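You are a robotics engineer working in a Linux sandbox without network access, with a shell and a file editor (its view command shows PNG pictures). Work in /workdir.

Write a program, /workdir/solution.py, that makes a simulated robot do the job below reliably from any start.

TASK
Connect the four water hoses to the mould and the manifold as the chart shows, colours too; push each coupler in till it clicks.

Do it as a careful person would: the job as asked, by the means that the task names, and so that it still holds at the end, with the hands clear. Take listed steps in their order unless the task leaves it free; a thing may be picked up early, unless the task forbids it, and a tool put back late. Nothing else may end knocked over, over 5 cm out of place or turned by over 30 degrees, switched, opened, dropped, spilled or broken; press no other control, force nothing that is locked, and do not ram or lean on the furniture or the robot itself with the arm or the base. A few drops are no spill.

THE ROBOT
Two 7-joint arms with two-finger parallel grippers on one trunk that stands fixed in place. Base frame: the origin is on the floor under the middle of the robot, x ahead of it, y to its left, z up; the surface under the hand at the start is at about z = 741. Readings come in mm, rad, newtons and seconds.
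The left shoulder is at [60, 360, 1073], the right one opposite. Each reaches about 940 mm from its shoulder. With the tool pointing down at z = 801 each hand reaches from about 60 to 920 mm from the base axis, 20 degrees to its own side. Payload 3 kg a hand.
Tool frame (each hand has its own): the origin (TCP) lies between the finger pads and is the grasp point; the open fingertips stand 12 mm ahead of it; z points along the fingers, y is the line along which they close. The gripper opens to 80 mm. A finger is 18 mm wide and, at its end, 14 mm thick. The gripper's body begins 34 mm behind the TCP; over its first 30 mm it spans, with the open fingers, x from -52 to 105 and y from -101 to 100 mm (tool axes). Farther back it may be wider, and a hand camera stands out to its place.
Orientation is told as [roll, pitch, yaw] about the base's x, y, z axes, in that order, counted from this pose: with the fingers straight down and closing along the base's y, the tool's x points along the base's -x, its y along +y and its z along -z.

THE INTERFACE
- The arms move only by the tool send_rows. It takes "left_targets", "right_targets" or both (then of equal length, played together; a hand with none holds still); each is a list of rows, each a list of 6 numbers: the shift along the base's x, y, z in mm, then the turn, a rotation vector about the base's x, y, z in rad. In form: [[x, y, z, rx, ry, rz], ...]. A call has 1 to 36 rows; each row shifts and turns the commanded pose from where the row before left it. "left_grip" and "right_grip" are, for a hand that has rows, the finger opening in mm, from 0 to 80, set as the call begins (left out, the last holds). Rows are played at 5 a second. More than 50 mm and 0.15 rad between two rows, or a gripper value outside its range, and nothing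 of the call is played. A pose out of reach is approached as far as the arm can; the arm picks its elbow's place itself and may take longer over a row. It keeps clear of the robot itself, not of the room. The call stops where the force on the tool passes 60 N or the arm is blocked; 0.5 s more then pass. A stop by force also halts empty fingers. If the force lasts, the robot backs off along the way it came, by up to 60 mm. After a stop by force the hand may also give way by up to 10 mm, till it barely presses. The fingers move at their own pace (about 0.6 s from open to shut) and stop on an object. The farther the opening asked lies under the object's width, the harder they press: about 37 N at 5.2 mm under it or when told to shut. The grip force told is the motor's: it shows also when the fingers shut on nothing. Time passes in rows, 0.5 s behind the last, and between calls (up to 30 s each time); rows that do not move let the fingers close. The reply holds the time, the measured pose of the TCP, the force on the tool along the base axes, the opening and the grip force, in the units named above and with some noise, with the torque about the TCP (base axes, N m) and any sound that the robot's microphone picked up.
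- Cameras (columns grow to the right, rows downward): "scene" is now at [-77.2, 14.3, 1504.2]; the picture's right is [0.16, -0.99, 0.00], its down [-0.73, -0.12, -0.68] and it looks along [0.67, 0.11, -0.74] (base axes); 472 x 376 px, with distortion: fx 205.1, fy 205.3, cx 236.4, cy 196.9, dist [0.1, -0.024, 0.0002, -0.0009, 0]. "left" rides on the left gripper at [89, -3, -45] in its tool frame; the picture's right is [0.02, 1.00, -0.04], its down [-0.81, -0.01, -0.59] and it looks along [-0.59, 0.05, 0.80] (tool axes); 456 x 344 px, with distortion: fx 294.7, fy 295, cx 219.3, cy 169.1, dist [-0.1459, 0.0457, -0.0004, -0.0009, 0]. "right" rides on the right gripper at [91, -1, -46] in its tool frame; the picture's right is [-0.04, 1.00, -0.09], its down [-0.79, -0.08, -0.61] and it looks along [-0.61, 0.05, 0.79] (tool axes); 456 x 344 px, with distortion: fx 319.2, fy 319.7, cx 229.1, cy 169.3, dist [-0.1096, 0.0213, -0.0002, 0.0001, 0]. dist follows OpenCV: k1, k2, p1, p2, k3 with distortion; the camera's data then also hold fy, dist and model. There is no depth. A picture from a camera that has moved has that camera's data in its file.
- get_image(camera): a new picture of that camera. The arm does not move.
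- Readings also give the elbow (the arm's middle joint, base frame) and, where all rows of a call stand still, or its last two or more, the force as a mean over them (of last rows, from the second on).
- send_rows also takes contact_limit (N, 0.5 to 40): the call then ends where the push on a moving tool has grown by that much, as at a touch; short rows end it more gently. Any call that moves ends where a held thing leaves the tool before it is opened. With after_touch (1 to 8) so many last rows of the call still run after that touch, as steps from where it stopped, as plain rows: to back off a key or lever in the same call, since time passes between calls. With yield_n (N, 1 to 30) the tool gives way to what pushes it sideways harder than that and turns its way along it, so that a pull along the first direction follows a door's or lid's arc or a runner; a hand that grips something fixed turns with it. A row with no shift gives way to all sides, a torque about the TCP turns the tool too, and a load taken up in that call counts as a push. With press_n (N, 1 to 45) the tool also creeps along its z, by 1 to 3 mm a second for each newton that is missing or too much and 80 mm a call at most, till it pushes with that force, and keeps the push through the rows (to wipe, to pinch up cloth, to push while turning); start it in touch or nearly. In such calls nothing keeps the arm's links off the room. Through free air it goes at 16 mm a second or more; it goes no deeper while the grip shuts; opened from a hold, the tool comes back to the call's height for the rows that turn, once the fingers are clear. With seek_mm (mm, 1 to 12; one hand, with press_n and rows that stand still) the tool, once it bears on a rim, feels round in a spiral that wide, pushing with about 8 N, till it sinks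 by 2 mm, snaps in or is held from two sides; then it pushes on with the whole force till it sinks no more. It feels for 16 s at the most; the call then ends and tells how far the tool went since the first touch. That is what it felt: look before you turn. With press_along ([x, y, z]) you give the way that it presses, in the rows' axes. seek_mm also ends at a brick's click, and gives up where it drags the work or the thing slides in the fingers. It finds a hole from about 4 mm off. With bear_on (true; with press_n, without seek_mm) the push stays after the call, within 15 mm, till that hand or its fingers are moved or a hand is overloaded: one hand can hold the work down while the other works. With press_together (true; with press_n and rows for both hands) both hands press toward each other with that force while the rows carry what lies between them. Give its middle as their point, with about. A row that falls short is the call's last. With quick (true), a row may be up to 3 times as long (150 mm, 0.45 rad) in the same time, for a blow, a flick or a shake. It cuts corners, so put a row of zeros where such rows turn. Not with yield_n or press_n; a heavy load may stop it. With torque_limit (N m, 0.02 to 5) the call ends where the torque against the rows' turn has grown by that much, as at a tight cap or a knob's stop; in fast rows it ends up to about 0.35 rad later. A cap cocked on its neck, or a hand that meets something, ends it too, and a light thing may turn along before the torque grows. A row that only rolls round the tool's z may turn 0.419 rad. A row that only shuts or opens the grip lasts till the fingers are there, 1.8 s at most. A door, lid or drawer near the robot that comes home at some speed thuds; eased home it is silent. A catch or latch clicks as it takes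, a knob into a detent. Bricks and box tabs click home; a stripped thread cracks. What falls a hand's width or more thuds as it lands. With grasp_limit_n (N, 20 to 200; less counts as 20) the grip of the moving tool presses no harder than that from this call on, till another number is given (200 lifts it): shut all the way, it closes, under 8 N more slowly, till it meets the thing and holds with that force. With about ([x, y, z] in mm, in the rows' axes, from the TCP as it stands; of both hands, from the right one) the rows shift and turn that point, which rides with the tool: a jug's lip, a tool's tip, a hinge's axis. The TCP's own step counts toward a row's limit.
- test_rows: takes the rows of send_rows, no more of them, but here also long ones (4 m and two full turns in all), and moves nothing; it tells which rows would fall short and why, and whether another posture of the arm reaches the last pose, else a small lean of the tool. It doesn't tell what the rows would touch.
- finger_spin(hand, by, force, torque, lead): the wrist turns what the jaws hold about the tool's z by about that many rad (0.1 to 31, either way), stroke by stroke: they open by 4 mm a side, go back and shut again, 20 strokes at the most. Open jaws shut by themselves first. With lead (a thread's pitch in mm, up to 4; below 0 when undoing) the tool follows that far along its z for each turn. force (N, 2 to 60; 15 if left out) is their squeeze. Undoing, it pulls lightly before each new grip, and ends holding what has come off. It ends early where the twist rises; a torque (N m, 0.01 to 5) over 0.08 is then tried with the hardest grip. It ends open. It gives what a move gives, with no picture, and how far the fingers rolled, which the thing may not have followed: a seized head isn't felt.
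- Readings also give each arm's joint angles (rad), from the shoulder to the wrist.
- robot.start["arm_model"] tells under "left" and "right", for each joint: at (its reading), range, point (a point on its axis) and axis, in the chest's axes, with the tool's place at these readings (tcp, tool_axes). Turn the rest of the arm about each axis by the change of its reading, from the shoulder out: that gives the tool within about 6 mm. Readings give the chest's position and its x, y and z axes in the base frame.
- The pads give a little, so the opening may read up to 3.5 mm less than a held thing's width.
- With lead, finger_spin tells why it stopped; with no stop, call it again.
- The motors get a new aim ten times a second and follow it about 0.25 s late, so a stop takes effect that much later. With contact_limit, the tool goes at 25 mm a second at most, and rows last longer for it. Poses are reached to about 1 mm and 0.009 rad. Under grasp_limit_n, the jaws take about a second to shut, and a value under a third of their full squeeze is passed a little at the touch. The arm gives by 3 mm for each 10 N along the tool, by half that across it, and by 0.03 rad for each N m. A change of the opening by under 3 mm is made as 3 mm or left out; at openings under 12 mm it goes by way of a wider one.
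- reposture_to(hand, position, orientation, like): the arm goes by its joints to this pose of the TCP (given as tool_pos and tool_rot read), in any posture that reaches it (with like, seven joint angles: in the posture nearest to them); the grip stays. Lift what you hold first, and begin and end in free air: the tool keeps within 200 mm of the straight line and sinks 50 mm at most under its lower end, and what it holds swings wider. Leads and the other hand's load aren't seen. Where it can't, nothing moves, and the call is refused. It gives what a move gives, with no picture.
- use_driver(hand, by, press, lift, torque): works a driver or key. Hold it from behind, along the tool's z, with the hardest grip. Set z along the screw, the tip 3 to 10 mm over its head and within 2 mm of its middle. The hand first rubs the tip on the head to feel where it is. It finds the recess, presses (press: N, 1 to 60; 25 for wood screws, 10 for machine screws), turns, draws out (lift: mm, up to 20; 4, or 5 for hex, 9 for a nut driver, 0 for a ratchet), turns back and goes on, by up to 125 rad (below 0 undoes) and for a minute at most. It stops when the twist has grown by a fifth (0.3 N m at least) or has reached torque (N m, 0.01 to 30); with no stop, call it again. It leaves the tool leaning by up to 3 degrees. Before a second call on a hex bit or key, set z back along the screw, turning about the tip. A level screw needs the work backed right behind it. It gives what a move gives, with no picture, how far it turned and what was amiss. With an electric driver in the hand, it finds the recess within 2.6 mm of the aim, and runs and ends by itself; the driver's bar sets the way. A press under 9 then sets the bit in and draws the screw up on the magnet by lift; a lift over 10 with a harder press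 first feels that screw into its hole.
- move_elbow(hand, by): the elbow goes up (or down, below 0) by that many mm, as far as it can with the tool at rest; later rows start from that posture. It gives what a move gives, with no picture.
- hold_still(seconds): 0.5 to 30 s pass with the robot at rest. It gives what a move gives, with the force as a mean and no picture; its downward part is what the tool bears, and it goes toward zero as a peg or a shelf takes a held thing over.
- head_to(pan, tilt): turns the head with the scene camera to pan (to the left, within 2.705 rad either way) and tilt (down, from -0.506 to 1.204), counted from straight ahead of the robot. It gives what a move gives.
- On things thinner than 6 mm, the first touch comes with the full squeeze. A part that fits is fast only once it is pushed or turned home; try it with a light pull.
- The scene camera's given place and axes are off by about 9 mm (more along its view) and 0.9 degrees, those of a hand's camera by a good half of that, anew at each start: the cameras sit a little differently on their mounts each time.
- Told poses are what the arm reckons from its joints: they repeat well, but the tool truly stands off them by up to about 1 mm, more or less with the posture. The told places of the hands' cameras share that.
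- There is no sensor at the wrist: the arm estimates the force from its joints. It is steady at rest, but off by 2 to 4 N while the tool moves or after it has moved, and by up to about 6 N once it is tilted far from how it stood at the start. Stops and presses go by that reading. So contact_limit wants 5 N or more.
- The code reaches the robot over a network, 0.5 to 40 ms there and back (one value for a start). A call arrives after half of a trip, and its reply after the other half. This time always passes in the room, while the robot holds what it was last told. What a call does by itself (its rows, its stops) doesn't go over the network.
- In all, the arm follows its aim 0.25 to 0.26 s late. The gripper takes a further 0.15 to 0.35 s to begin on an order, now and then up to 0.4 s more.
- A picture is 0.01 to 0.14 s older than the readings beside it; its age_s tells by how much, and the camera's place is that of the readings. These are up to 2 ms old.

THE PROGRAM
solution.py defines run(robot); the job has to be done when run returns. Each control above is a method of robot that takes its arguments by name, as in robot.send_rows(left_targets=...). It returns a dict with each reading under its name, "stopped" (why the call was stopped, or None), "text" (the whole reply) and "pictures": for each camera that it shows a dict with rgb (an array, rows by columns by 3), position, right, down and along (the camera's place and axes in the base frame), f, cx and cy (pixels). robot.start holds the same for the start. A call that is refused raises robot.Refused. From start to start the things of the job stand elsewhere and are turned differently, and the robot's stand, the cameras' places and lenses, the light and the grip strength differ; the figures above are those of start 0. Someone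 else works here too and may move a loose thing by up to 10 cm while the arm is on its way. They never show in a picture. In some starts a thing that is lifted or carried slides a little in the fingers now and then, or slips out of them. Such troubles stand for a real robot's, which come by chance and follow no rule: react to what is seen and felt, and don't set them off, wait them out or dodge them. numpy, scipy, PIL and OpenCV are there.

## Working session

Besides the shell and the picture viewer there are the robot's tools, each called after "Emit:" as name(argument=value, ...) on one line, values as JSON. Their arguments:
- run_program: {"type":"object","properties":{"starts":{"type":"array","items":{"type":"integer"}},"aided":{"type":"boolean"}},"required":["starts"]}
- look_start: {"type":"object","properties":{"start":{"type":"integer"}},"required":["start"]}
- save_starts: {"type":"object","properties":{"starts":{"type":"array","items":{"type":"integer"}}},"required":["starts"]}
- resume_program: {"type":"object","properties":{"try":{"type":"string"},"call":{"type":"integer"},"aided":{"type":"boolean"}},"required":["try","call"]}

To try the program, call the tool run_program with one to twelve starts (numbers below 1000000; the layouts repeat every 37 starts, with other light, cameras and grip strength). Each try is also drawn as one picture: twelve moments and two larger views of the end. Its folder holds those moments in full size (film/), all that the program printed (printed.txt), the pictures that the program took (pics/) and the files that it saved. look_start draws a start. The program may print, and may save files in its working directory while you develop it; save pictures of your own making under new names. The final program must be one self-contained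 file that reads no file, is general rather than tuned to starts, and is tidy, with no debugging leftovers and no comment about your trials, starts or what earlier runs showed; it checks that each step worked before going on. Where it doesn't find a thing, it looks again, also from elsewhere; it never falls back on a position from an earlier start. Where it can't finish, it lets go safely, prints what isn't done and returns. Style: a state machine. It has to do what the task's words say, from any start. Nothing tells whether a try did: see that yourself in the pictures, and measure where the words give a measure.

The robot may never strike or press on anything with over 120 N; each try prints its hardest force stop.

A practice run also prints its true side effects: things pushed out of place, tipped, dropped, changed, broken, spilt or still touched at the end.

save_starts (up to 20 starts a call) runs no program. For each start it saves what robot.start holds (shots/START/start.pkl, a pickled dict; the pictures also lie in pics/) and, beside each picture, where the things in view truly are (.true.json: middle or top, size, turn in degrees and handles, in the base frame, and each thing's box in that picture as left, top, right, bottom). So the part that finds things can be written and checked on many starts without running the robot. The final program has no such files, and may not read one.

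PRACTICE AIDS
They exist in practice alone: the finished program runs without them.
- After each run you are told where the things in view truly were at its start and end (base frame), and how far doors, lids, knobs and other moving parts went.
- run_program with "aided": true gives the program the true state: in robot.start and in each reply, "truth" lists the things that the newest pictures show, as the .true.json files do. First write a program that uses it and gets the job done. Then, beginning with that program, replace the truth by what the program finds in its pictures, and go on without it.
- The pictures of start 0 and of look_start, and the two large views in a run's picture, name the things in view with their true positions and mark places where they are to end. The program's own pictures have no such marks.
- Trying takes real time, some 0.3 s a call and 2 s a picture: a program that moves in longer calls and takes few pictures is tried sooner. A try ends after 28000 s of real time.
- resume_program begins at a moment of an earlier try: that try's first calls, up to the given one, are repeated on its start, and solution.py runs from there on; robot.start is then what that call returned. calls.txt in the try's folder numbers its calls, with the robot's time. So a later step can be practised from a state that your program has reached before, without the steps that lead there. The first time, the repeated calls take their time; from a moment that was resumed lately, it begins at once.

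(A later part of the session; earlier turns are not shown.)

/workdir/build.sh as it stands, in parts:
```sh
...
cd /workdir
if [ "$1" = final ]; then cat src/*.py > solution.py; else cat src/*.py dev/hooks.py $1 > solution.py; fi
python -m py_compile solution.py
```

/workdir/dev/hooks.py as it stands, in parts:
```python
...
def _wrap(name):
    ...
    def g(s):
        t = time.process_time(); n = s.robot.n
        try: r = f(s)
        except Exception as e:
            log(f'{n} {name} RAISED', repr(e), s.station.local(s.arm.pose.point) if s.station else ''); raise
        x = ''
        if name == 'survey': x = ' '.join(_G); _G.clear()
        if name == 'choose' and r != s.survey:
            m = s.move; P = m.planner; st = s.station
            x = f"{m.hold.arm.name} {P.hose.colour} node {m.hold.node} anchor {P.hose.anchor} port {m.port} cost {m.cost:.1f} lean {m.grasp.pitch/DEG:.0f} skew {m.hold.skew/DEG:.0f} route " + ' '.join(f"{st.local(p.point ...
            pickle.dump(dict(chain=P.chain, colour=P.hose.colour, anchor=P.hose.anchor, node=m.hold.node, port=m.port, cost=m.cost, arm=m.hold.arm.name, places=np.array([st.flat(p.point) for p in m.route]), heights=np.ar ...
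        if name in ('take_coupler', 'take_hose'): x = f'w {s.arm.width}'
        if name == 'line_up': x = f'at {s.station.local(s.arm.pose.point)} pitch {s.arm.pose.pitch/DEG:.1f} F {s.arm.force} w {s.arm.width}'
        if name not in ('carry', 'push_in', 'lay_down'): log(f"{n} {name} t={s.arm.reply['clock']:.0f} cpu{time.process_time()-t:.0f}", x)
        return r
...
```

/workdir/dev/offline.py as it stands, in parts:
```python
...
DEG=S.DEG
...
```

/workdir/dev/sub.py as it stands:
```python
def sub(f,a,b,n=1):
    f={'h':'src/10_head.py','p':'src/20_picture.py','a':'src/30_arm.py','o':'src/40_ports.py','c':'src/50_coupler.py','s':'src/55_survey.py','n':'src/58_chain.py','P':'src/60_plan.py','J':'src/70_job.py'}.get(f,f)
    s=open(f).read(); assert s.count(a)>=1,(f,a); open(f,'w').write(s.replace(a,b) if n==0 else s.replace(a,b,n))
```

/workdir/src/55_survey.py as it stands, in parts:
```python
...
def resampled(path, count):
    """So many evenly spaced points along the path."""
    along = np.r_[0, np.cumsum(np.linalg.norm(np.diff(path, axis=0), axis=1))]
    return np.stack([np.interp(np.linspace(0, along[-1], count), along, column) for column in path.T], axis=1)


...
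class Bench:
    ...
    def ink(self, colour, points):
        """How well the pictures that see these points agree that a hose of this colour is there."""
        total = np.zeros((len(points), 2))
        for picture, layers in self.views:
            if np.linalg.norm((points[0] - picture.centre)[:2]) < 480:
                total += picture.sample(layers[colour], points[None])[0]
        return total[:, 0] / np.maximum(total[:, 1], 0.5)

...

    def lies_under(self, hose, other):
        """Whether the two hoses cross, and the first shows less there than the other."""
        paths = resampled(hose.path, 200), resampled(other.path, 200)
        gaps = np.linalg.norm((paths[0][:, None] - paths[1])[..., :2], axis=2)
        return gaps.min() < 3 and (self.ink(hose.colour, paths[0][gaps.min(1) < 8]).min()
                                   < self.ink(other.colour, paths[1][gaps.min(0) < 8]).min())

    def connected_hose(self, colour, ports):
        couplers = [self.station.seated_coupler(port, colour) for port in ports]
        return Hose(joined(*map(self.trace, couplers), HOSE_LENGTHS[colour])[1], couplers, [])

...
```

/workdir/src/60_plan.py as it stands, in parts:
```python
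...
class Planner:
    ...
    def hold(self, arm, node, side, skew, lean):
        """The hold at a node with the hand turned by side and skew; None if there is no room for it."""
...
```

View /workdir/v/m.png

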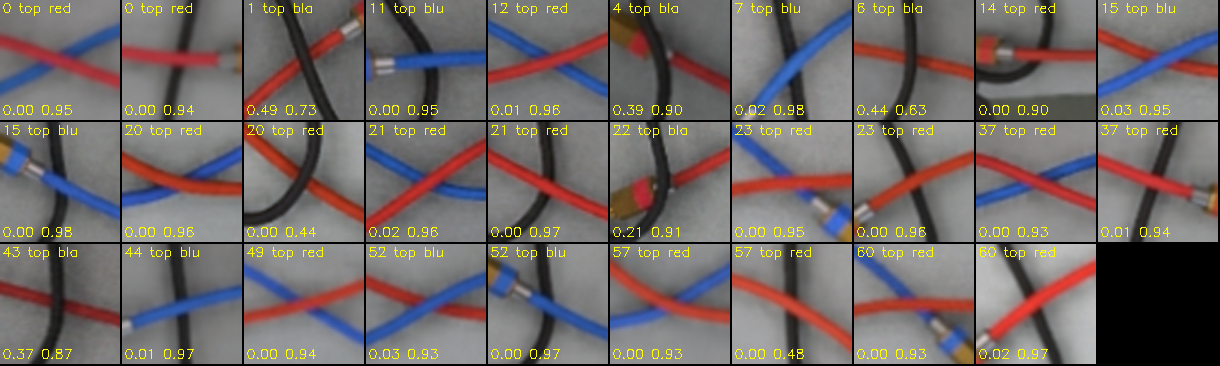

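```bash
cd /workdir && python - <<'E'
import sys; sys.path.insert(0,'dev')
from sub import sub
def between(f,a,b,new):
    s=open(f).read(); i=s.index(a); j=s.index(b,i); open(f,'w').write(s[:i]+new+s[j:])
between('src/55_survey.py','    def lies_under','    def connected_hose','''    def lies_under(self, hose, other):
        """Whether the hose is hidden where the other one crosses it."""
        path = resampled(hose.path, 200)
        crossing = path[KDTree(resampled(other.path, 200)[:, :2]).query(path[:, :2])[0] < 5]
        return other is not hose and len(crossing) > 0 and self.ink(hose.colour, crossing).min() < 0.6

''')
sub('dev/hooks.py',"skew {m.hold.skew/DEG:.0f}","skew {m.hold.kink/DEG if not m.hold.coupler else (m.hold.opening>30)*25+(m.hold.opening>50)*25:.0f}")
sub('dev/why.py',"skew {m.hold.skew/DEG:.0f}","open {m.hold.opening:.0f}")
E
./build.sh
(OMP_NUM_THREADS=1 OPENBLAS_NUM_THREADS=1 timeout 570 python dev/why.py 020_start57 0 020_start52 0 020_start43 0 020_start60 0 020_start37 0 017_start21 0 | grep "==\|chosen")
```

```text
== 020_start57 0 {}
  chosen 0 1.7 L black n7 port None lean 0 open 29 -207,87@288 -190,87@288 -130,380@270 -95,380@270 -95,380@270 -218,380@270 -271,380@270
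== 020_start52 0 {}
  chosen 0 1.2 L blue n14 port None lean 25 open 29 -96,226@244 -130,230@244 -153,178@239 -175,126@231
== 020_start43 0 {}
  chosen 0 1.5 L black n7 port None lean 0 open 29 -135,187@284 -135,187@284 -130,380@270 -95,380@270 -95,380@270 -218,380@270 -271,380@270
== 020_start60 0 {}
  chosen 0 4.9 L blue n14 port None lean 25 open 29 -120,-260@222 -130,-263@222 -328,-362@225 -160,-462@260
== 020_start37 0 {}
  chosen 0 3.1 R blue n8 port None lean 15 open 49 -86,-53@-34 -130,-53@-34 -181,-4@-90 -232,44@-101
== 017_start21 0 {}
  chosen 0 1.4 L red n0 port 5 lean 25 open 29 -103,244@65 -130,248@65 -310,-220@-0 -130,-120@-0
```

```bash
cd /workdir && ls && cat build.sh && wc -l src/*.py && ls -d runs/* 2>/dev/null | tail -5; ls | head -50
```

```text
__pycache__
base.py
build.sh
cam.py
dev
mont.py
pics
runs
shots
show.py
solution.py
src
start0
t1.py
t2.py
t3.py
v
#!/bin/sh
cd /workdir
if [ "$1" = final ]; then cat src/*.py > solution.py; else cat src/*.py dev/hooks.py $1 > solution.py; fi
python -m py_compile solution.py
   73 src/10_head.py
  125 src/20_picture.py
  227 src/30_arm.py
  138 src/40_ports.py
   59 src/45_chart.py
  116 src/50_coupler.py
  174 src/55_survey.py
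   51 src/58_chain.py
  397 src/60_plan.py
  411 src/70_job.py
 1771 total
runs/020_start52
runs/020_start55
runs/020_start56
runs/020_start57
runs/020_start60
__pycache__
base.py
build.sh
cam.py
dev
mont.py
pics
runs
shots
show.py
solution.py
src
start0
t1.py
t2.py
t3.py
v
```

```bash
cd /workdir && cat src/70_job.py
```

```text
# ---------------------------------------------------------------- the job

MOULD_LOOKS = [(450, 60), (450, 220), (450, -100), (560, 60), (350, 60), (560, 260), (560, -140), (350, 260)]
# In the station's frame: x, y, z and the tool's yaw, pitch and roll in degrees.
PORT_LOOKS = [(-110, 0, 185, 0, -10, 0), (-75, 0, 110, 0, -13, 0), (-115, 70, 145, -35, -13, 0),
              (-115, -70, 145, 35, -13, 0), (-75, 25, 145, 0, -13, 25), (-75, -25, 145, 0, -13, -25),
              (-65, 0, 95, 0, -33, 0), (-70, 0, 185, 0, 12, 0)]
CHART_LOOKS = [(-50, 0), (-130, 0), (-50, 100), (-50, -100), (-130, 160), (-130, -160)]
MANIFOLD_LOOKS = [(-110, -215), (-110, -300), (-160, -260), (-80, -260), (-140, -380)]
SURVEY_LOOKS = {"left": [(-50, 330), (-95, 0)], "right": [(-50, -540), (-95, -290)]}
SURVEY_SHIFTS = [(0, 0), (60, 70), (-70, -60)]
COUPLER_WIDTHS, ASKEW_WIDTHS, HOSE_WIDTHS = (15, 21), (15, 36), (3, 9)      # what the closed fingers may read
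WIDE_OPEN, TOW_LIMIT = 80.0, 15.0           # mm; N
HARDEST_PUSH, ARM_STIFFNESS = 56.0, 5.0     # N; N for each mm, at the most
TRIAL_PULL, FERRULE_BACK = 2.0, 32.0
MOST_MOVES, MOST_SETBACKS = 45, 30


class Job:
    """The state machine: each state does one step, checks it and returns the next state."""

    def __init__(self, robot):
        self.robot = robot
        self.sounds = []
        self.arms = self.left, self.right = [Arm(robot, name, self.sounds) for name in ("left", "right")]
        self.arm = self.left
        self.station = self.circuit = self.move = None
        self.sightings = []
        self.planners = []
        self.chance = np.random.default_rng(0)
        self.held = None            # the coupler in the fingers, and the hand's pose when it was there
        self.trail = []             # the poses passed since the fingers closed
        self.target = None          # port, colour, and where the TCP is when that coupler is home
        self.seated = {}            # port: colour
        self.unsure = {}            # port: (gap, colour) of a coupler that is in it but perhaps not home
        self.failures = []          # where a hold came to nothing
        self.moves = self.shifts = self.setbacks = self.vain_surveys = 0

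    def run(self):
        state = self.find_mould
        while state:
            try:
                state = state()
            except (Setback, self.robot.Refused) as trouble:
                print(f"Setback: {trouble}")
                self.setbacks += 1
                state = self.recover if self.setbacks <= MOST_SETBACKS else self.finish
            except GiveUp as trouble:
                print(f"Giving up: {trouble}")
                state = self.finish

    # ---- helpers

    def rise(self, arm):
        if arm.pose.point[2] < ROUGH_BENCH_Z + 190:
            arm.go(arm.pose.at(at_height(arm.pose.point, ROUGH_BENCH_Z + 200)), step=20)

    def park(self, arm):
        if np.linalg.norm(arm.pose.point - arm.park.point) > 20:
            self.rise(arm)
            if not arm.go(arm.pose.at(arm.park.point)):
                arm.take_posture(PARK_POSTURES[0])

    def use(self, arm):
        """Work with this arm, the other one out of its way."""
        self.park(self.left if arm is self.right else self.right)
        self.arm = arm
        return arm

    def get_ready(self, arm, poses, least_ease):
        """Bring the arm into the posture from which it best gets through the poses; False if it can't."""
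        ease = arm.linkage.ease(PARK_POSTURES, [arm.park, *poses])
        if ease.max() < least_ease:
            return False
        self.park(self.use(arm))
        arm.take_posture(PARK_POSTURES[np.minimum(ease, 0.3).argmax()])
        return arm.can_go(*poses)

    def look_from(self, arm, x, y, z, yaw, pitch, roll=0):
        pose = Pose(self.station.world([x, y, z]), self.station.heading + yaw * DEG, pitch * DEG, roll * DEG)
        if not arm.go(pose) and arm.is_cramped:
            self.park(arm)
            arm.take_posture(PARK_POSTURES[0])
            arm.go(pose.at(at_height(pose.point, PARK[2])), pose)
        return arm.look()

    def measure_ports(self, arm, middle, wanted):
        """Look at the ports round y = middle from all sides, and fit their places and the camera's mount."""
        for aside in (0, -30, 30):
            for x, y, *rest in PORT_LOOKS:
                picture = self.look_from(arm, x, y + middle + aside, *rest)
                holes = [locate_hole(picture, port, self.station.left) for port in self.station.ports]
                self.sightings += [(picture, port, pixel) for port, pixel in enumerate(holes) if pixel is not None]
                ports, misses = adjust(self.station.ports, self.sightings, self.arms)
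                self.station = Station(ports)
            good = [port for (picture, port, _), miss in zip(self.sightings, misses) if picture.arm is arm and miss < 1]
            if all(good.count(port) >= 3 for port in wanted):
                return
        raise GiveUp("the ports cannot be measured")

    def grip_at(self, grasp, least, most):
        """Go gently to the pose and close the fingers on something between these widths."""
        arm = self.arm
        if not any(arm.go(grasp.shifted(lift * UP), step=4, contact_limit=9) for lift in (0.0, 1.2)):
            raise Setback("the fingers did not get down beside it")
        arm.trim()
        self.trail = [arm.pose]
        if not least < arm.set_grip(0) < most or arm.reply["stopped"]:
            raise Setback(f"the fingers closed to {arm.width:.1f} mm")

    @property
    def has_snapped(self):
        return self.sounds[-1:] == ["snap"]

    def strain(self, steps):
        """Aim into the port by these steps, then ease off again; returns how far the hand went."""
        arm, inward = self.arm, self.station.inward
        start, depth = arm.pose.point, 0.0
        for step in steps:
            depth += step
            if not arm.play([[*(step / 5 * inward), 0, 0, 0]] * 5 + arm.REST * 2) or self.has_snapped:
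                break
        went = (arm.pose.point - start) @ inward
        if not arm.reply["stopped"]:
            arm.play([[*((went - depth) / 2 * inward), 0, 0, 0]] * 2 + arm.REST)
        return went

    def push(self):
        """Push harder and harder; True if the coupler has snapped in."""
        self.strain((HARDEST_PUSH - np.linalg.norm(self.arm.force)) / ARM_STIFFNESS for _ in range(5))
        return self.has_snapped

    def let_go(self, way):
        """Open a little, draw the fingers clear along way, then open wide and rise."""
        arm = self.arm
        arm.set_grip(max(GRIP_OPENING + 1, arm.width + 8))
        self.trail = []
        arm.go(arm.pose.shifted(way), step=12)
        arm.set_grip(WIDE_OPEN)
        self.rise(arm)

    def put_down(self):
        """Lay what the hand holds on free bench, and raise the hand."""
        arm, trail = self.arm, self.trail
        if len(trail) > 1 and arm.width > 3:
            arm.go(*self.move.planner.way_back(trail + [arm.pose]), step=5, turn=0.1, contact_limit=TOW_LIMIT)
            arm.go(arm.pose.at(at_height(arm.pose.point, self.station.bench_z + LAY_HEIGHT)), step=5, contact_limit=8)
        if trail:
            self.let_go(40 * UP)
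        self.rise(arm)

    # ---- states

    def find_mould(self):
        arm = self.use(self.left)
        for x, y in MOULD_LOOKS:
            arm.go(Pose(np.array([x, y, ROUGH_BENCH_Z + 360]), 0.0, -10 * DEG), grip=WIDE_OPEN)
            row = find_port_row(arm.look())
            if row is not None:
                self.station, self.sightings = Station(row), []
                self.measure_ports(arm, 20, range(6))
                return self.study_chart
        raise GiveUp("the mould is not to be seen")

    def study_chart(self):
        for x, y in CHART_LOOKS:
            self.circuit = read_chart(self.look_from(self.left, x, y, 290, 0, -38))
            if self.circuit and tuple(colour for colour, *_ in self.circuit) == HOSES:
                return self.find_manifold
        raise GiveUp("the chart cannot be read")

    def find_manifold(self):
        arm, station = self.use(self.right), self.station
        arm.go(Pose(station.world([-150, -250, 300]), station.heading, 0.0), grip=WIDE_OPEN)
        found = {}
        for x, y in MANIFOLD_LOOKS:
            picture = self.look_from(arm, x, y, 185, 0, -10)
            for socket in find_sockets(picture, station.world([0, -350, PORT_HEIGHT]), station.left, 180):
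                found.setdefault(label_colour(picture, socket, station.left), socket)
            if "blue" in found and "red" in found:
                self.station = Station(np.r_[station.ports[:6], [found["blue"], found["red"]]])
                self.measure_ports(arm, self.station.port_ys[5:].mean() + 18, (6, 7))
                return self.survey
        raise GiveUp("the manifold is not to be seen")

    def survey(self):
        """Look over the whole bench and check the couplers that are in."""
        pictures = []
        shift = SURVEY_SHIFTS[self.vain_surveys % len(SURVEY_SHIFTS)]
        for arm in sorted(self.arms, key=lambda arm: arm is not self.arm):
            here = self.station.local(self.use(arm).pose.point)
            for x, y in sorted(np.add(SURVEY_LOOKS[arm.name], shift), key=lambda look: abs(look[1] - here[1])):
                pictures.append(self.look_from(arm, x, y, 390, -180 * arm.side, 30))
        self.check_seats(pictures)
        if len(self.seated) == len(self.station.ports):
            return self.finish
        if self.moves >= MOST_MOVES:
            raise GiveUp("too many attempts")
        if self.unsure:
            return self.grip_in_port
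        self.planners = self.plan_for(Bench(pictures, self.station, self.seated))
        return self.choose

    def check_seats(self, pictures):
        """A coupler is seated if it snapped in, is still there and cannot be the one that was heard to pop."""
        present = {}
        for colour, *ports in self.circuit:
            for port in ports:
                gap, clarity = seat_gap(pictures, self.station, port, colour)
                if clarity > (0.3 if port in self.seated else 0.55):
                    present[port] = gap, colour
        kept = {port: colour for port, colour in self.seated.items() if port in present}
        self.seated = {} if self.sounds.count("pop") > len(self.seated) - len(kept) else kept
        self.unsure = {port: state for port, state in present.items() if port not in self.seated}
        self.sounds.clear()

    def plan_for(self, bench):
        """A planner for each hose that is still to be connected."""
        loose, connected = {}, []
        for colour in COLOURS:
            pairs = [tuple(ports) for wanted, *ports in self.circuit if wanted == colour]
            free, begun, done = ([pair for pair in pairs if sum(port in self.seated for port in pair) == count]
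                                 for count in range(3))
            anchors = {port: pair for pair in begun for port in pair if port in self.seated}
            connected += [bench.connected_hose(colour, pair) for pair in done]
            for hose in bench.loose_hoses(colour, anchors, len(free)):
                loose[hose] = anchors.get(hose.anchor) or max(free)
        for hose in loose:
            hose.burdens = [other for other in loose if bench.lies_under(hose, other)]
        return [Planner(hose, sorted(pair, key=lambda port: -self.station.port_ys[port]),
                        [other for other in [*loose, *connected] if other is not hose],
                        self.station, self.seated, self.arms, self.failures, self.chance)
                for hose, pair in loose.items()]

    def choose(self):
        """Choose the next move; if a coupler is missing or nothing can be done, look again from elsewhere."""
        seen = len(self.seated) + sum(len(planner.hose.in_sight) for planner in self.planners)
        if self.planners and (seen == len(self.station.ports) or self.vain_surveys):
            for move in itertools.islice(best_moves(self.planners, self.shifts), 80):
                if self.get_ready(move.hold.arm, move.poses, 0.05 if self.vain_surveys else 0.15):
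                    self.move, self.vain_surveys = move, 0
                    self.moves += 1
                    return self.take_coupler if move.hold.coupler else self.take_hose
            self.failures.clear()
        self.vain_surveys += 1
        if self.vain_surveys > 2 * len(SURVEY_SHIFTS):
            raise GiveUp("no loose coupler can be found or reached")
        return self.survey

    def take_coupler(self):
        """Measure the coupler from close by, and grip it."""
        arm, move, expected = self.arm, self.move, self.move.hold.coupler
        arm.must_go(move.grasp.shifted(200 * UP), move.grasp.shifted(110 * UP), grip=move.hold.opening)
        high = arm.look()
        hidden = np.maximum(self.station.cover(high, self.seated), high.finger_cover())
        found = [coupler for _, coupler in find_couplers(high, expected.centre[2], hidden)
                 if coupler.colour == expected.colour and np.linalg.norm(coupler.centre - expected.centre) < 14
                 and abs(wrap(coupler.heading - expected.heading)) < 20 * DEG]
        if not found:
            raise Setback("the coupler is not where it was")
        arm.must_go(move.grasp.shifted(45 * UP), step=15)
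        coupler, match = fit_coupler(found[0], [high, arm.look()], (4, 4, 6, 0.15, 0.1, 0.2, 0.02))
        if match < 0.68 or np.linalg.norm((coupler.centre - expected.centre)[:2]) > 14:
            raise Setback("the coupler is not to be seen clearly")
        if abs(coupler.rise) < 5 * DEG and coupler.centre[2] < expected.centre[2] + 1.5:
            coupler = replace(coupler, centre=at_height(coupler.centre, expected.centre[2]), rise=0.0)

        heading = arm.heading(move.grasp) + wrap(coupler.heading - expected.heading)
        grasp = grip_on(arm, coupler, heading, move.grasp.pitch)
        grasp.pitch = min(grasp.pitch, 36 * DEG)
        if move.planner.room(arm, grasp, move.hold.opening) < 3:
            grasp.pitch = move.grasp.pitch
        arm.must_go(grasp.shifted(28 * UP), step=8)
        arm.trim(0.8)
        self.grip_at(grasp, *(ASKEW_WIDTHS if move.port is None else COUPLER_WIDTHS))
        pose = arm.pose
        across = pose.axes[:, 1]
        centre = coupler.centre - across * ((coupler.centre - pose.point) @ across)
        self.held = replace(coupler, centre=centre, heading=arm.heading(pose)), pose
        return self.carry

    def take_hose(self):
        """Find the piece of hose from two sides, and grip it."""
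        arm, move, bench_z = self.arm, self.move, self.station.bench_z
        arm.must_go(move.grasp.shifted(200 * UP), grip=WIDE_OPEN)
        pictures = []
        for aside in (-30, 30):
            arm.must_go(move.grasp.shifted(125 * UP + aside * move.grasp.axes[:, 1]))
            pictures.append(arm.look())
        shift = locate_hose(pictures, move.planner.hose.colour, move.hold.piece, bench_z)
        if shift is None:
            raise Setback("the hose is not where it was")
        grasp = pinch_on(arm, move.hold.piece.mean(0) + shift, arm.heading(move.grasp), move.grasp.pitch, bench_z)
        if move.planner.room(arm, grasp, move.hold.opening) < 2:
            raise Setback("there is no room to grip the hose")
        arm.must_go(grasp.shifted(100 * UP), grasp.shifted(30 * UP), step=15, grip=move.hold.opening)
        self.grip_at(grasp, *HOSE_WIDTHS)
        return self.carry

    def carry(self):
        arm, width = self.arm, self.arm.width
        for pose in self.move.route:
            arm.must_go(pose, step=10, turn=0.1, contact_limit=TOW_LIMIT)
            self.trail.append(pose)
            if arm.width < min(width - 3.5, COUPLER_WIDTHS[0]):
                raise Setback("it slipped out of the fingers")
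        return self.lay_down if self.move.port is None else self.line_up

    def lay_down(self):
        self.arm.go(self.move.poses[-1], step=5, contact_limit=8)
        self.let_go(40 * UP)
        self.shifts += 1
        return self.survey

    def line_up(self):
        """See how the coupler sits in the fingers, and bring its spigot before the port."""
        arm, station = self.arm, self.station
        picture = arm.look()
        pose = arm.pose
        coupler, match = fit_coupler(self.held[0].carried(self.held[1], pose), [picture], (3, 1, 3, 0.02, 0.02, 0.3, 0.001))
        if match < 0.85:
            raise Setback("the coupler has slid in the fingers")
        level = Pose(pose.point, pose.yaw + wrap(station.heading - coupler.heading),
                     np.clip(pose.pitch - coupler.rise, 20 * DEG, 38 * DEG))
        mouth = level.shifted(station.ports[self.move.port] - coupler.carried(pose, level).point(TIP))
        self.target = self.move.port, coupler.colour, mouth.point + (TIP - HEX_FRONT) * station.inward
        self.trail.append(mouth.shifted(-30 * station.inward + 10 * UP))
        arm.must_go(self.trail[-1], step=12)
        arm.must_go(mouth.shifted(-5 * station.inward), step=5, contact_limit=TOW_LIMIT)
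        arm.trim()
        return self.push_in

    def grip_in_port(self):
        """Take hold of a coupler that is in its port but perhaps not home."""
        station = self.station
        self.moves += 1
        port, (gap, colour) = self.unsure.popitem()
        coupler = station.seated_coupler(port, colour, max(gap, 0))
        arm = min(self.arms, key=lambda arm: np.linalg.norm(arm.shoulder - coupler.centre))
        grasp = grip_on(arm, coupler, station.heading, LEANS[0])
        above = grasp.shifted(200 * UP - 40 * station.inward)
        if not self.get_ready(arm, [above, grasp], 0.0):
            raise Setback("the port is out of reach")
        arm.must_go(above, grip=GRIP_OPENING)
        arm.must_go(grasp.shifted(30 * UP - 5 * station.inward), step=15)
        self.grip_at(grasp, *COUPLER_WIDTHS)
        self.target = port, colour, grasp.point + max(gap, 0) * station.inward
        return self.push_home

    def push_in(self):
        """Feel for the hole and push."""
        arm, inward = self.arm, self.station.inward
        for _ in range(2):
            arm.play(arm.REST * 3, press_n=30, press_along=inward.tolist(), seek_mm=5)
            if self.sounds[-1:] == ["snap"]:
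                return self.release
            if arm.width < 12:
                raise Setback("it slipped out of the fingers")
            if (self.target[2] - arm.pose.point) @ inward < 8:
                return self.push_home
        raise Setback("the spigot did not find the hole")

    def push_home(self):
        """Push till the coupler snaps in; one that was in already must bear a light pull instead."""
        was_in = len(self.trail) == 1
        if self.push() or (was_in and self.strain([-TRIAL_PULL]) > -TRIAL_PULL / 2):
            return self.release
        return self.push_at_collar

    def push_at_collar(self):
        """The fingers may slide before the coupler snaps in: shut them on its ferrule and push at its collar."""
        arm, station = self.arm, self.station
        arm.set_grip(GRIP_OPENING)
        behind = station.seated_coupler(self.target[0], gap=FERRULE_BACK)
        arm.must_go(grip_on(arm, behind, station.heading, LEANS[0]), step=5)
        arm.trim()
        if arm.set_grip(0) > HOSE_WIDTHS[0] and self.push():
            return self.release
        raise Setback("the coupler did not snap in")

    def release(self):
        port, colour, _ = self.target
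        self.seated[port] = colour
        self.shifts = 0
        self.let_go(45 * UP - 12 * self.station.inward)
        return self.survey

    def recover(self):
        if self.move:
            self.failures.append(self.move.grasp.point)
        self.put_down()
        return self.survey if self.station and len(self.station.ports) == 8 else self.find_mould

    def finish(self):
        try:
            self.put_down()
            for arm in self.arms:
                self.park(arm)
        except self.robot.Refused as trouble:
            print(f"The hands could not be parked: {trouble}")
        names = [*"123456", "SUPPLY", "RETURN"]
        undone = [f"{colour} hose to {names[port]}" for colour, *ports in self.circuit or () for port in ports
                  if port not in self.seated]
        if self.circuit and not undone:
            print("All four hoses are connected.")
        else:
            print("Not done:", ", ".join(undone) or "all four hoses")


def run(robot):
    Job(robot).run()
```

```bash
cd /workdir && cat src/60_plan.py
```

```text
# ---------------------------------------------------------------- choosing the next move

GRIP_BACK, GRIP_RISE, GRIP_OPENING = 4.0, 7.3, 29.0     # the TCP from a coupler's middle; the open fingers
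LEANS, TOW_LEANS = np.radians([25, 33]), np.radians([0, 15, -15, 30])
SKEWS = np.radians([0, 25, -25, 50, -50])
CARRY_HEIGHT, LAY_HEIGHT = 95.0, 19.0
HOIST_HEIGHTS = np.array([45, 290, 290, 290, 215, 150, 60])     # up, across and down in an arc
STAGE_YS, ASIDE_YS = (-100, 320), [(-540, -460), (320, 400)]    # where hoisted hoses are laid
FREE_DEPTH = 130.0                  # from here to the front the hand may turn as it likes
CRAMPED_DEPTH = 80.0                # a hose nearer to the ports must not be shut in
ROOM = 7.0                          # that the hand keeps from fixed parts
GOOD_ENOUGH, FAIR, HOPELESS = 1.1, 2.5, 30.0        # costs of moves
SHIFT_COST, HOIST_COST = 0.4, 1.0
SHIFT_SAMPLES = 400
# Ways to a port: how deep they begin, how deep and how far aside they pass, the share of the turn made by then.
PLAIN_WAYS = [(FREE_DEPTH, FREE_DEPTH, 0, 1.0), (260, 260, 0, 0.5)]
ALL_WAYS = [(begin, depth, aside, share) for depth in (FREE_DEPTH, 190, 250, 310) for begin in {FREE_DEPTH, depth}
            for aside in (0, -100, 100, -200, 200) for share in (0.0, 0.5, 1.0)]


def grip_on(arm, coupler, heading, lean):
    """The pose that grips a coupler."""
    point = coupler.centre - GRIP_BACK * direction(coupler.heading) + GRIP_RISE * UP
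    return arm.facing(point, heading, lean + coupler.rise * np.cos(heading - coupler.heading))


def pinch_on(arm, point, heading, lean, bench_z):
    """The pose that grips a hose at this point, the fingertips just clear of the bench."""
    lowest = bench_z + 1.3 + 12 * np.cos(lean) + 9 * abs(np.sin(lean))
    return arm.facing(at_height(point, max(point[2] + 1, lowest)), heading, lean)


@dataclass(eq=False)
class Hold:
    """A way to take a hose at a node of its chain: by a coupler, or else by a piece of the hose itself."""
    cost: float
    arm: Arm
    pose: Pose
    node: int
    kink: float             # that the fingers put into the hose
    opening: float
    coupler: Coupler
    piece: np.ndarray


@dataclass(eq=False)
class Move:
    """Take hold at grasp and follow route: to plug the coupler into port, or with no port to lay it down there."""
    cost: float
    planner: "Planner"
    hold: Hold
    grasp: Pose
    route: list
    port: int = None

    @property
    def poses(self):
        """The hand's whole way, from high over the grasp to where it lets go."""
        if self.port is None:
            end = self.route[-1].at(at_height(self.route[-1].point, self.planner.station.bench_z + LAY_HEIGHT))
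        else:
            end = self.planner.plug_pose(self.hold, self.port)
        return [self.grasp.shifted(200 * UP), self.grasp, *self.route, end]


def best_moves(planners, shifts_made):
    """Moves, the best first; the more shifts were made in a row, the less another is wanted."""
    first, *others = sorted(planners, key=Planner.place_in_line)
    shift_cost = SHIFT_COST * (1 + shifts_made)
    for other in others:
        if other.hose in first.hose.burdens:
            yield from ranked(move for move in other.hoists_aside(shift_cost) if move.cost < FAIR)
    moves = list(first.plugs())
    yield from ranked(move for move in moves if move.cost < GOOD_ENOUGH)
    moves = [move for move in moves if move.cost >= GOOD_ENOUGH] + list(first.relayings(shift_cost))
    yield from ranked(move for move in moves if move.cost < FAIR)
    moves = [move for move in moves if move.cost >= FAIR]
    for other in others:
        moves += other.moves_out_of_turn(first, shift_cost)
    yield from ranked(moves)


def ranked(moves):
    """The passable moves, the cheapest first, and only a few for each hold."""
    holds = []
    for move in sorted(moves, key=lambda move: move.cost):
        if move.cost < HOPELESS and holds.count(move.hold) < 3 and move.planner.is_passable(move):
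            holds.append(move.hold)
            yield move


def is_inside(arch, places):
    """Whether the places lie between a connected hose and the ports."""
    return np.abs(np.angle((arch[1:] - places[..., None]) / (arch[:-1] - places[..., None])).sum(-1)) > np.pi


def gaps_to(targets, places):
    """How far each of the places is from the nearest target."""
    tree = KDTree(np.c_[targets.real, targets.imag])
    return tree.query(np.stack([places.real, places.imag], axis=-1))[0]


class Planner:
    """Weighs the moves for one hose that is to join two ports, the left one first."""

    def __init__(self, hose, ports, others, station, seated, arms, failures, chance):
        self.hose, self.ports, self.station, self.seated = hose, ports, station, seated
        self.arms, self.failures, self.chance = arms, failures, chance
        self.nodes = np.r_[[hose.couplers[0].centre], resampled(hose.path, NODES - 2), [hose.couplers[1].centre]]
        self.chain = station.flat(self.nodes)
        self.seen_ends = [node for node, coupler in zip(ENDS, hose.couplers) if coupler in hose.in_sight]
        self.is_free_u = hose.colour == "black" and hose.anchor is None
        self.obstacles = np.concatenate([np.zeros(0)] + [station.flat(other.outline()) for other in others])
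        self.loose_ends = np.array([station.flat(coupler.centre) for other in others for coupler in other.in_sight])
        self.arches = [station.flat(other.path) for other in others if not other.in_sight]
        self.depth = -self.chain.real.mean()

    def place_in_line(self):
        """First a begun hose, then the long ones from the top or from the ports out, then the black from the right."""
        if self.hose.colour == "black":
            return self.hose.anchor is None, 2, self.chain.imag.mean()
        is_below = any(other.colour != "black" for other in self.hose.burdens)
        return self.hose.anchor is None, int(is_below and self.depth > CRAMPED_DEPTH), self.depth

    def moves_out_of_turn(self, first, base_cost):
        """Moves for this hose while the first in line cannot go on.

        They cost less if it lies in that one's way, and more if it would shut that one in at the ports.
        """
        loose_part = first.chain if first.hose.anchor is None else first.chain[:MIDDLE]
        in_the_way = (gaps_to(self.chain, loose_part).min() < 50
                      or (first.is_free_u and np.abs(self.chain.imag).min() < 220))
        if in_the_way and self.bend_holds():
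            return self.hoists_aside(base_cost + 1.5)
        may_overtake = not self.is_free_u and (in_the_way or first.hose.anchor is None)
        extra = (2 if may_overtake else 6) + 5 * ramp(first.depth - CRAMPED_DEPTH, 20, -20)
        return [replace(move, cost=move.cost + extra) for move in [*self.plugs(), *self.relayings(base_cost)]]

    # ---- what the hand needs

    def room(self, arm, pose, opening=GRIP_OPENING, also_seated=()):
        return self.station.room(arm.outline(pose, opening), [*self.seated, *also_seated])

    def leeway(self, pose, own=(), opening=GRIP_OPENING):
        """How far the open fingers keep from the other hoses, and from these points of the hose itself."""
        offsets = np.r_[self.obstacles, own] - self.station.flat(pose.point)
        offsets = offsets * np.exp(1j * (self.station.heading - pose.yaw))
        outside = np.maximum(np.abs(offsets.real) - 12, np.abs(offsets.imag) - opening / 2 - 14)
        return outside.min(initial=99) - HOSE_RADIUS

    def is_passable(self, move):
        """Whether the hand gets along the route; the first lift is made higher if that helps."""
        if all(map(move.hold.arm.within_reach, move.route)):
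            for lift in (45.0, 115.0):
                move.route[0] = move.grasp.shifted(lift * UP)
                if all(self.room(move.hold.arm, pose, 20) > ROOM - 2 for pose in poses_along(move.route, 15, 0.15)):
                    return True
        return False

    def way_back(self, trail):
        """Poses that lead back along the trail till there is free bench under the hand."""
        for count in range(len(trail) - 1, 0, -1):
            for pose in poses_along([trail[count], trail[count - 1]], 15, 0.3):
                if FREE_DEPTH - 5 < -self.station.flat(pose.point).real < BENCH_DEPTH - 35 and self.leeway(pose) > 12:
                    return trail[count:-1][::-1] + [pose]
        return trail[:-1][::-1]

    # ---- where the hose can be taken

    def hold(self, arm, node, side, skew, lean):
        """The hold at a node with the hand turned by side and skew; None if there is no room for it."""
        coupler, piece, cost = dict(zip(ENDS, self.hose.couplers)).get(node), None, 0.7 * abs(skew)
        if coupler:
            pose = grip_on(arm, coupler, coupler.heading + side + skew, lean)
        else:
            piece = resampled(self.nodes[node - 1:node + 2], 9)[2:-2]
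            heading = heading_of(piece[-1] - piece[0]) + side + skew
            pose = pinch_on(arm, self.nodes[node], heading, lean, self.station.bench_z)
            cost += 0.25 + 0.03 * min(node, NODES - 1 - node) + 0.7 * abs(lean)
        opening = max(((GRIP_OPENING if coupler else 18) + 18 * abs(np.sin(skew))) / np.cos(skew), GRIP_OPENING)
        far_parts = self.hose.outline(beyond=70, from_share=node / (NODES - 1))
        leeway = self.leeway(pose, self.station.flat(far_parts), opening)
        failures = sum(np.linalg.norm(pose.point - point) < 15 for point in self.failures)
        if leeway > -2 and failures < 2 and arm.within_reach(pose) and self.room(arm, pose, opening) > ROOM:
            cost += 0.4 * ramp(leeway, 6, -2) + failures + np.linalg.norm(pose.point - arm.shoulder) / 4000
            return Hold(cost, arm, pose, node, 0.0 if coupler else skew, opening, coupler, piece)
        return None

    def holds(self, nodes, leans, skews, sides=(0, np.pi)):
        """The plainest hold that there is for each node, arm and side."""
        found = [next(filter(None, (self.hold(arm, node, side, skew, lean) for skew in skews for lean in leans)), None)
                 for node, arm, side in itertools.product(nodes, self.arms, sides)]
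        return list(filter(None, found))

    def nodes_within(self, nodes, depth):
        return [node for node in nodes if -self.chain[node].real < depth]

    def bend_holds(self):
        nodes = self.nodes_within(range(MIDDLE - 1, MIDDLE + 2), BENCH_DEPTH + 35) if self.is_free_u else []
        return self.holds(nodes, TOW_LEANS[:3], SKEWS[:3]) + self.holds(nodes, TOW_LEANS[3:], SKEWS[:3])

    # ---- what comes of a move

    def pairing(self, chain, anchor):
        """(port, turn) for the first and the last coupler that leave the hose in a plain arc, with least turning."""
        first_angle, *_, last_angle = link_angles(chain)
        options = []
        for (first, last), bend in ((self.ports, np.pi), (self.ports[::-1], -np.pi)):
            for whole_turns in (-1, 0, 1) if anchor is None else (0,) if anchor == last else ():
                turn = wrap(-last_angle) + 2 * np.pi * whole_turns
                options.append(((first, turn + last_angle - first_angle - bend), (last, turn)))
        return min(options, key=lambda ends: sum(turn ** 2 for _, turn in ends))

    def awkwardness(self, chain, anchor):
        """How hard it would be to take the chain's first coupler and plug it in."""
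        station = self.station
        port, turn = self.pairing(chain, anchor)[0]
        couplers = Coupler("", station.spot(chain[0], HEX_FLAT), station.heading - turn), station.seated_coupler(port)
        grips = {arm: [grip_on(arm, coupler, coupler.heading, LEANS[0]) for coupler in couplers] for arm in self.arms}
        served = any(all(map(arm.within_reach, grips[arm])) and arm.can_face(couplers[0].heading) for arm in grips)
        arm, grip = self.arms[0], grips[self.arms[0]][0]
        margin = min(10 + 0.2 * np.abs(self.chain[[0, -1]] - chain[0]).min(), 30)
        tightest = min(self.room(arm, grip, also_seated=[anchor]) - ROOM, self.leeway(grip, chain[4:]) + 2)
        cost = ((not served) + ramp(tightest, margin, 0) + ramp(tightest, 0, -40) + 2 * ramp(abs(turn), 2.4, 4.4)
                + 2 * ramp(-chain[0].real, BENCH_DEPTH - 15 - margin, BENCH_DEPTH + 10))
        return cost * (1.5 if anchor is None else 3)

    def risks(self, history, held):
        """For each chain, the cost of what may go amiss on its way."""
        ends, ys = history[..., [0, -1]], self.station.port_ys
        depth, steps = -ends.real, np.diff(ends, axis=0)
        doubt = np.minimum(0.1 * np.cumsum(np.abs(steps), axis=0), 50)
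        over_edge = ramp((depth[1:] + doubt).max(0) - np.maximum(depth[0] + 3, BENCH_DEPTH - 35), 0, 50)
        port_gap = np.where((ends.imag > ys.min() - 55) & (ends.imag < ys.max() + 70), np.minimum(depth, 40), 40)
        into_ports = ramp(port_gap[0] - port_gap.min(0), 5, 40)
        towed = np.maximum((steps * np.exp(-1j * np.angle(history[1:, :, [1, -2]] - ends[1:]))).real, 0).sum(0)
        pushed = np.abs(steps).sum(0) - towed
        over_hoses = (np.abs(steps) * (gaps_to(self.obstacles, ends[1:]) < 15)).sum(0)
        trailing = np.abs(held[:, None] - ENDS) > 3
        angles = link_angles(history[1:])
        curl = np.ptp(angles, axis=2)
        strain = np.abs(np.diff(angles - relaxed_angles(history[0], self.hose.colour)))
        kink = (ramp(strain.max((0, 2)), 32 * DEG, 66 * DEG)
                + 2 * ramp(curl.max(0) - np.maximum(curl[0], 215 * DEG), 0, 100 * DEG))
        overhang = ramp(-history[-1].real.min(1), BENCH_DEPTH, BENCH_DEPTH + 100)
        crowding = 0.5 * ramp(gaps_to(self.loose_ends, history[-1]).min(1), 50, 25)
        of_ends = 5 * over_edge + into_ports + towed / 2000 + pushed / 200 + over_hoses / 100
        return (of_ends * trailing).sum(1) + 2 * kink + overhang + crowding + HOPELESS * self.overstretched(history, held)

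    def overstretched(self, history, held):
        if self.hose.anchor is None:
            return False
        pull = np.abs(history[:, np.arange(len(held)), held] - self.chain[-2])
        length = np.cumsum(np.abs(np.diff(self.chain))[-2::-1])[::-1][held]
        return pull.max(0) > np.maximum(length - 35, pull[0] + 3)

    def follow(self, chains, held, places, turns=None):
        """The history of chains whose held nodes are led through places; with turns, the first link turns so."""
        aims = np.full((LEG_STEPS * (places.shape[1] - 1), *chains.shape), np.nan, complex)
        aims[:, np.arange(len(chains)), held] = stepped(places)
        if turns is not None:
            aims[..., 1] = aims[..., 0] + (chains[:, 1] - chains[:, 0]) * np.exp(1j * stepped(turns))
        if self.hose.anchor is not None:
            aims[..., -2:] = self.chain[-2:]
        return slide(chains, self.hose.colour, aims)

    def plug_ways(self, chains, ways):
        """For each chain, (cost, port, places, turns) of each of the ways to plug its first coupler in."""
        ports, places, turns = [], [], []
        for chain in chains:
            port, turn = self.pairing(chain, self.hose.anchor)[0]
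            start, mouth = chain[0], 1j * self.station.port_ys[port]
            for begin, depth, aside, share in ways:
                ports.append(port)
                places.append([start, complex(min(start.real, -begin), start.imag), mouth + complex(-depth, aside),
                               mouth - FREE_DEPTH, mouth - HEX_FRONT])
                turns.append(turn * np.array([0, 0, share, 1, 1]))
        places, turns, held = np.array(places), np.array(turns), np.zeros(len(ports), int)
        history = self.follow(np.repeat(chains, len(ways), axis=0), held, places, turns)
        costs = self.risks(history, held) + np.hypot(np.abs(np.diff(places)), 60 * np.diff(turns)).sum(1) / 3000
        if self.hose.anchor is None:
            costs += [self.awkwardness(chain[::-1], port) for chain, port in zip(history[-1], ports)]
        options = list(zip(costs, ports, places[:, :-1], turns[:, :-1]))
        return [options[first:first + len(ways)] for first in range(0, len(options), len(ways))]

    # ---- the moves

    def moves(self, cost, hold, places, turns, port=None, heights=CARRY_HEIGHT):
        """The move that leads a hold through the places with these turns, if the wrist allows it."""
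        arm, heading = hold.arm, wrap(hold.arm.heading(hold.pose))
        for start in (heading, heading + 2 * np.pi * arm.side):
            if all(map(arm.can_face, start + turns)):
                grasp = arm.facing(hold.pose.point, start, hold.pose.pitch)
                route = [arm.facing(self.station.spot(place, height), start + turn, grasp.pitch)
                         for place, turn, height in np.broadcast(places, turns, heights)]
                return [Move(cost + hold.cost, self, hold, grasp, route, port)]
        return []

    def plugs(self):
        """Moves that plug a coupler in."""
        for node, holds in itertools.groupby(self.holds(self.seen_ends, LEANS, [0], [0]), key=lambda hold: hold.node):
            options = self.plug_ways([self.chain[::-1] if node else self.chain], ALL_WAYS)[0]
            for hold, (cost, port, places, turns) in itertools.product(holds, options):
                if hold.arm.within_reach(self.plug_pose(hold, port)):
                    stretch = np.linalg.norm(self.station.ports[port] - hold.arm.shoulder)
                    yield from self.moves(cost + stretch / 4000, hold, places, turns, port)

    def plug_pose(self, hold, port):
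        return grip_on(hold.arm, self.station.seated_coupler(port, gap=-12), self.station.heading, hold.pose.pitch)

    def relayings(self, base_cost):
        """Moves that lay the hose elsewhere, weighed by how well it could be plugged in from there."""
        return [*self.shifts(base_cost), *self.hoists(base_cost, STAGE_YS, to_plug=True)]

    def hoists_aside(self, base_cost):
        return self.hoists(base_cost, ASIDE_YS[int(self.chain.imag.mean() > -150)], to_plug=False)

    def hoists(self, base_cost, ys, to_plug):
        """Moves that lift a U-shaped hose clear by its bend, set its couplers down between ys and lay it out."""
        holds = self.bend_holds()
        if not holds:
            return
        angles = relaxed_angles(self.chain, self.hose.colour)
        shape = np.cumsum(np.r_[0, np.abs(np.diff(self.chain)) * np.exp(1j * np.pi * angles / abs(angles[-1]))])
        shape -= shape[[0, -1]].mean()
        shape *= -abs(shape[MIDDLE]) / shape[MIDDLE]
        landings = -np.arange(70, 200, 25) + 1j * np.arange(*ys, 20)[:, None]
        results = landings.reshape(-1, 1, 1) + np.exp(1j * DEG * np.arange(-75, 91, 15))[:, None] * shape
        on_bench = (results.real > 5 - BENCH_DEPTH) & (results.imag > BENCH_SIDES[0]) & (results.imag < BENCH_SIDES[1])
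        results = results[on_bench.all(2)]
        ends, gaps = results[:, [0, -1]], gaps_to(self.obstacles, results)
        splayed = -ends.real.mean(1) + 0.85 * np.ptp(ends.real, axis=1)
        costs = (base_cost + 3 * ramp(splayed, BENCH_DEPTH - 45, BENCH_DEPTH)
                 + ramp(gaps[:, [0, -1]].min(1), 55, 10) + 0.5 * ramp(gaps.min(1), 30, 5)
                 + (self.prospects(results) if to_plug else ramp(gaps.min(1), 150, 0) + np.ptp(ends.real, axis=1) / 300))
        for hold in holds:
            node, start = hold.node, self.chain[hold.node]
            entry = complex(np.clip(start.real, -190, -FREE_DEPTH), start.imag)
            for cost, result in zip(costs, results):
                landing, goal = result[[0, -1]].mean(), result[node]
                turn = np.angle((result[node + 1] - result[node - 1]) / (self.chain[node + 1] - self.chain[node - 1]))
                places = [start, entry, complex(min(landing.real, -FREE_DEPTH), landing.imag), landing, landing,
                          0.3 * landing + 0.7 * goal, goal]
                yield from self.moves(cost + 0.5 * abs(node - MIDDLE), hold, places, turn * (np.arange(7) > 1),
                                      heights=HOIST_HEIGHTS)

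    def shifts(self, base_cost):
        """Moves that tow the hose over the bench."""
        nodes = range(2, NODES - 2 if self.hose.anchor is None else MIDDLE + 2)
        holds = self.holds(self.nodes_within(nodes, BENCH_DEPTH - 10), TOW_LEANS, SKEWS)
        holds += self.holds(self.seen_ends, [*LEANS, *TOW_LEANS[:3]], SKEWS) * (1 + len(holds) // 6)
        if not holds:
            return
        holds = self.chance.choice(holds, SHIFT_SAMPLES)
        held = np.array([hold.node for hold in holds])
        places = np.array([self.shift_places(self.chain[node]) for node in held])
        history = self.follow(np.tile(self.chain, (len(holds), 1)), held, places)
        angles = link_angles(history)[:, np.arange(len(holds)), np.minimum(held, NODES - 2)]
        turns = (np.unwrap(angles, axis=0) - angles[0])[::LEG_STEPS].T
        results = self.follow(history[-1], held, np.full((len(holds), 2), np.nan))[-1]
        prospects = self.prospects(results)
        if self.is_free_u and not self.bend_holds():
            bends = results[:, MIDDLE]
            hoisting = HOIST_COST + 2 * ramp(-bends.real, 150, 90) + 2 * ramp(gaps_to(self.obstacles, bends), 60, 30)
            prospects = np.minimum(prospects, hoisting)
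        costs = (base_cost + self.risks(history, held) + np.abs(np.diff(places)).sum(1) / 3000
                 + ramp(np.abs(results - history[-1]).max(1), 8, 50) + 6 * self.hooked_arches(places) + prospects)
        for cost, hold, way, turning in zip(costs, holds, places, turns):
            if abs(way[-1] - way[0]) > 30:
                yield from self.moves(cost, hold, way, (turning - hold.kink) * [0, 0, 1, 1])

    def hooked_arches(self, places):
        """For each way, how many connected hoses it would drag along if this hose lies under them."""
        insides = [is_inside(arch, stepped(places)) for arch in self.arches
                   if not is_inside(arch, self.chain[ENDS]).any()]
        return sum(inside[0] & ~inside.all(0) for inside in insides)

    def shift_places(self, start):
        """The corners of a random way from start to the free bench."""
        ys = [start.imag, *self.station.port_ys[list(self.ports)]]
        goal = complex(-self.chance.uniform(FREE_DEPTH, BENCH_DEPTH - 35),
                       np.clip(self.chance.uniform(min(ys) - 300, max(ys) + 300), *BENCH_SIDES))
        detours = np.maximum(self.chance.uniform(-200, 200, 2), 0)
        entry = complex(max(min(start.real, -FREE_DEPTH - detours[0]), 45 - BENCH_DEPTH), start.imag)
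        middle = (entry + goal) / 2
        return [start, entry, complex(min(middle.real, -FREE_DEPTH - detours[1]), middle.imag), goal]

    def prospects(self, chains):
        """For each chain, the cost of going on from there."""
        if self.hose.anchor is not None:
            return np.array([self.awkwardness(chain, self.hose.anchor) for chain in chains])
        either_end = np.r_[chains, chains[:, ::-1]]
        costs = [self.awkwardness(chain, None) + min(cost for cost, *_ in options)
                 for chain, options in zip(either_end, self.plug_ways(either_end, PLAIN_WAYS))]
        return np.reshape(costs, (2, -1)).min(0)
```

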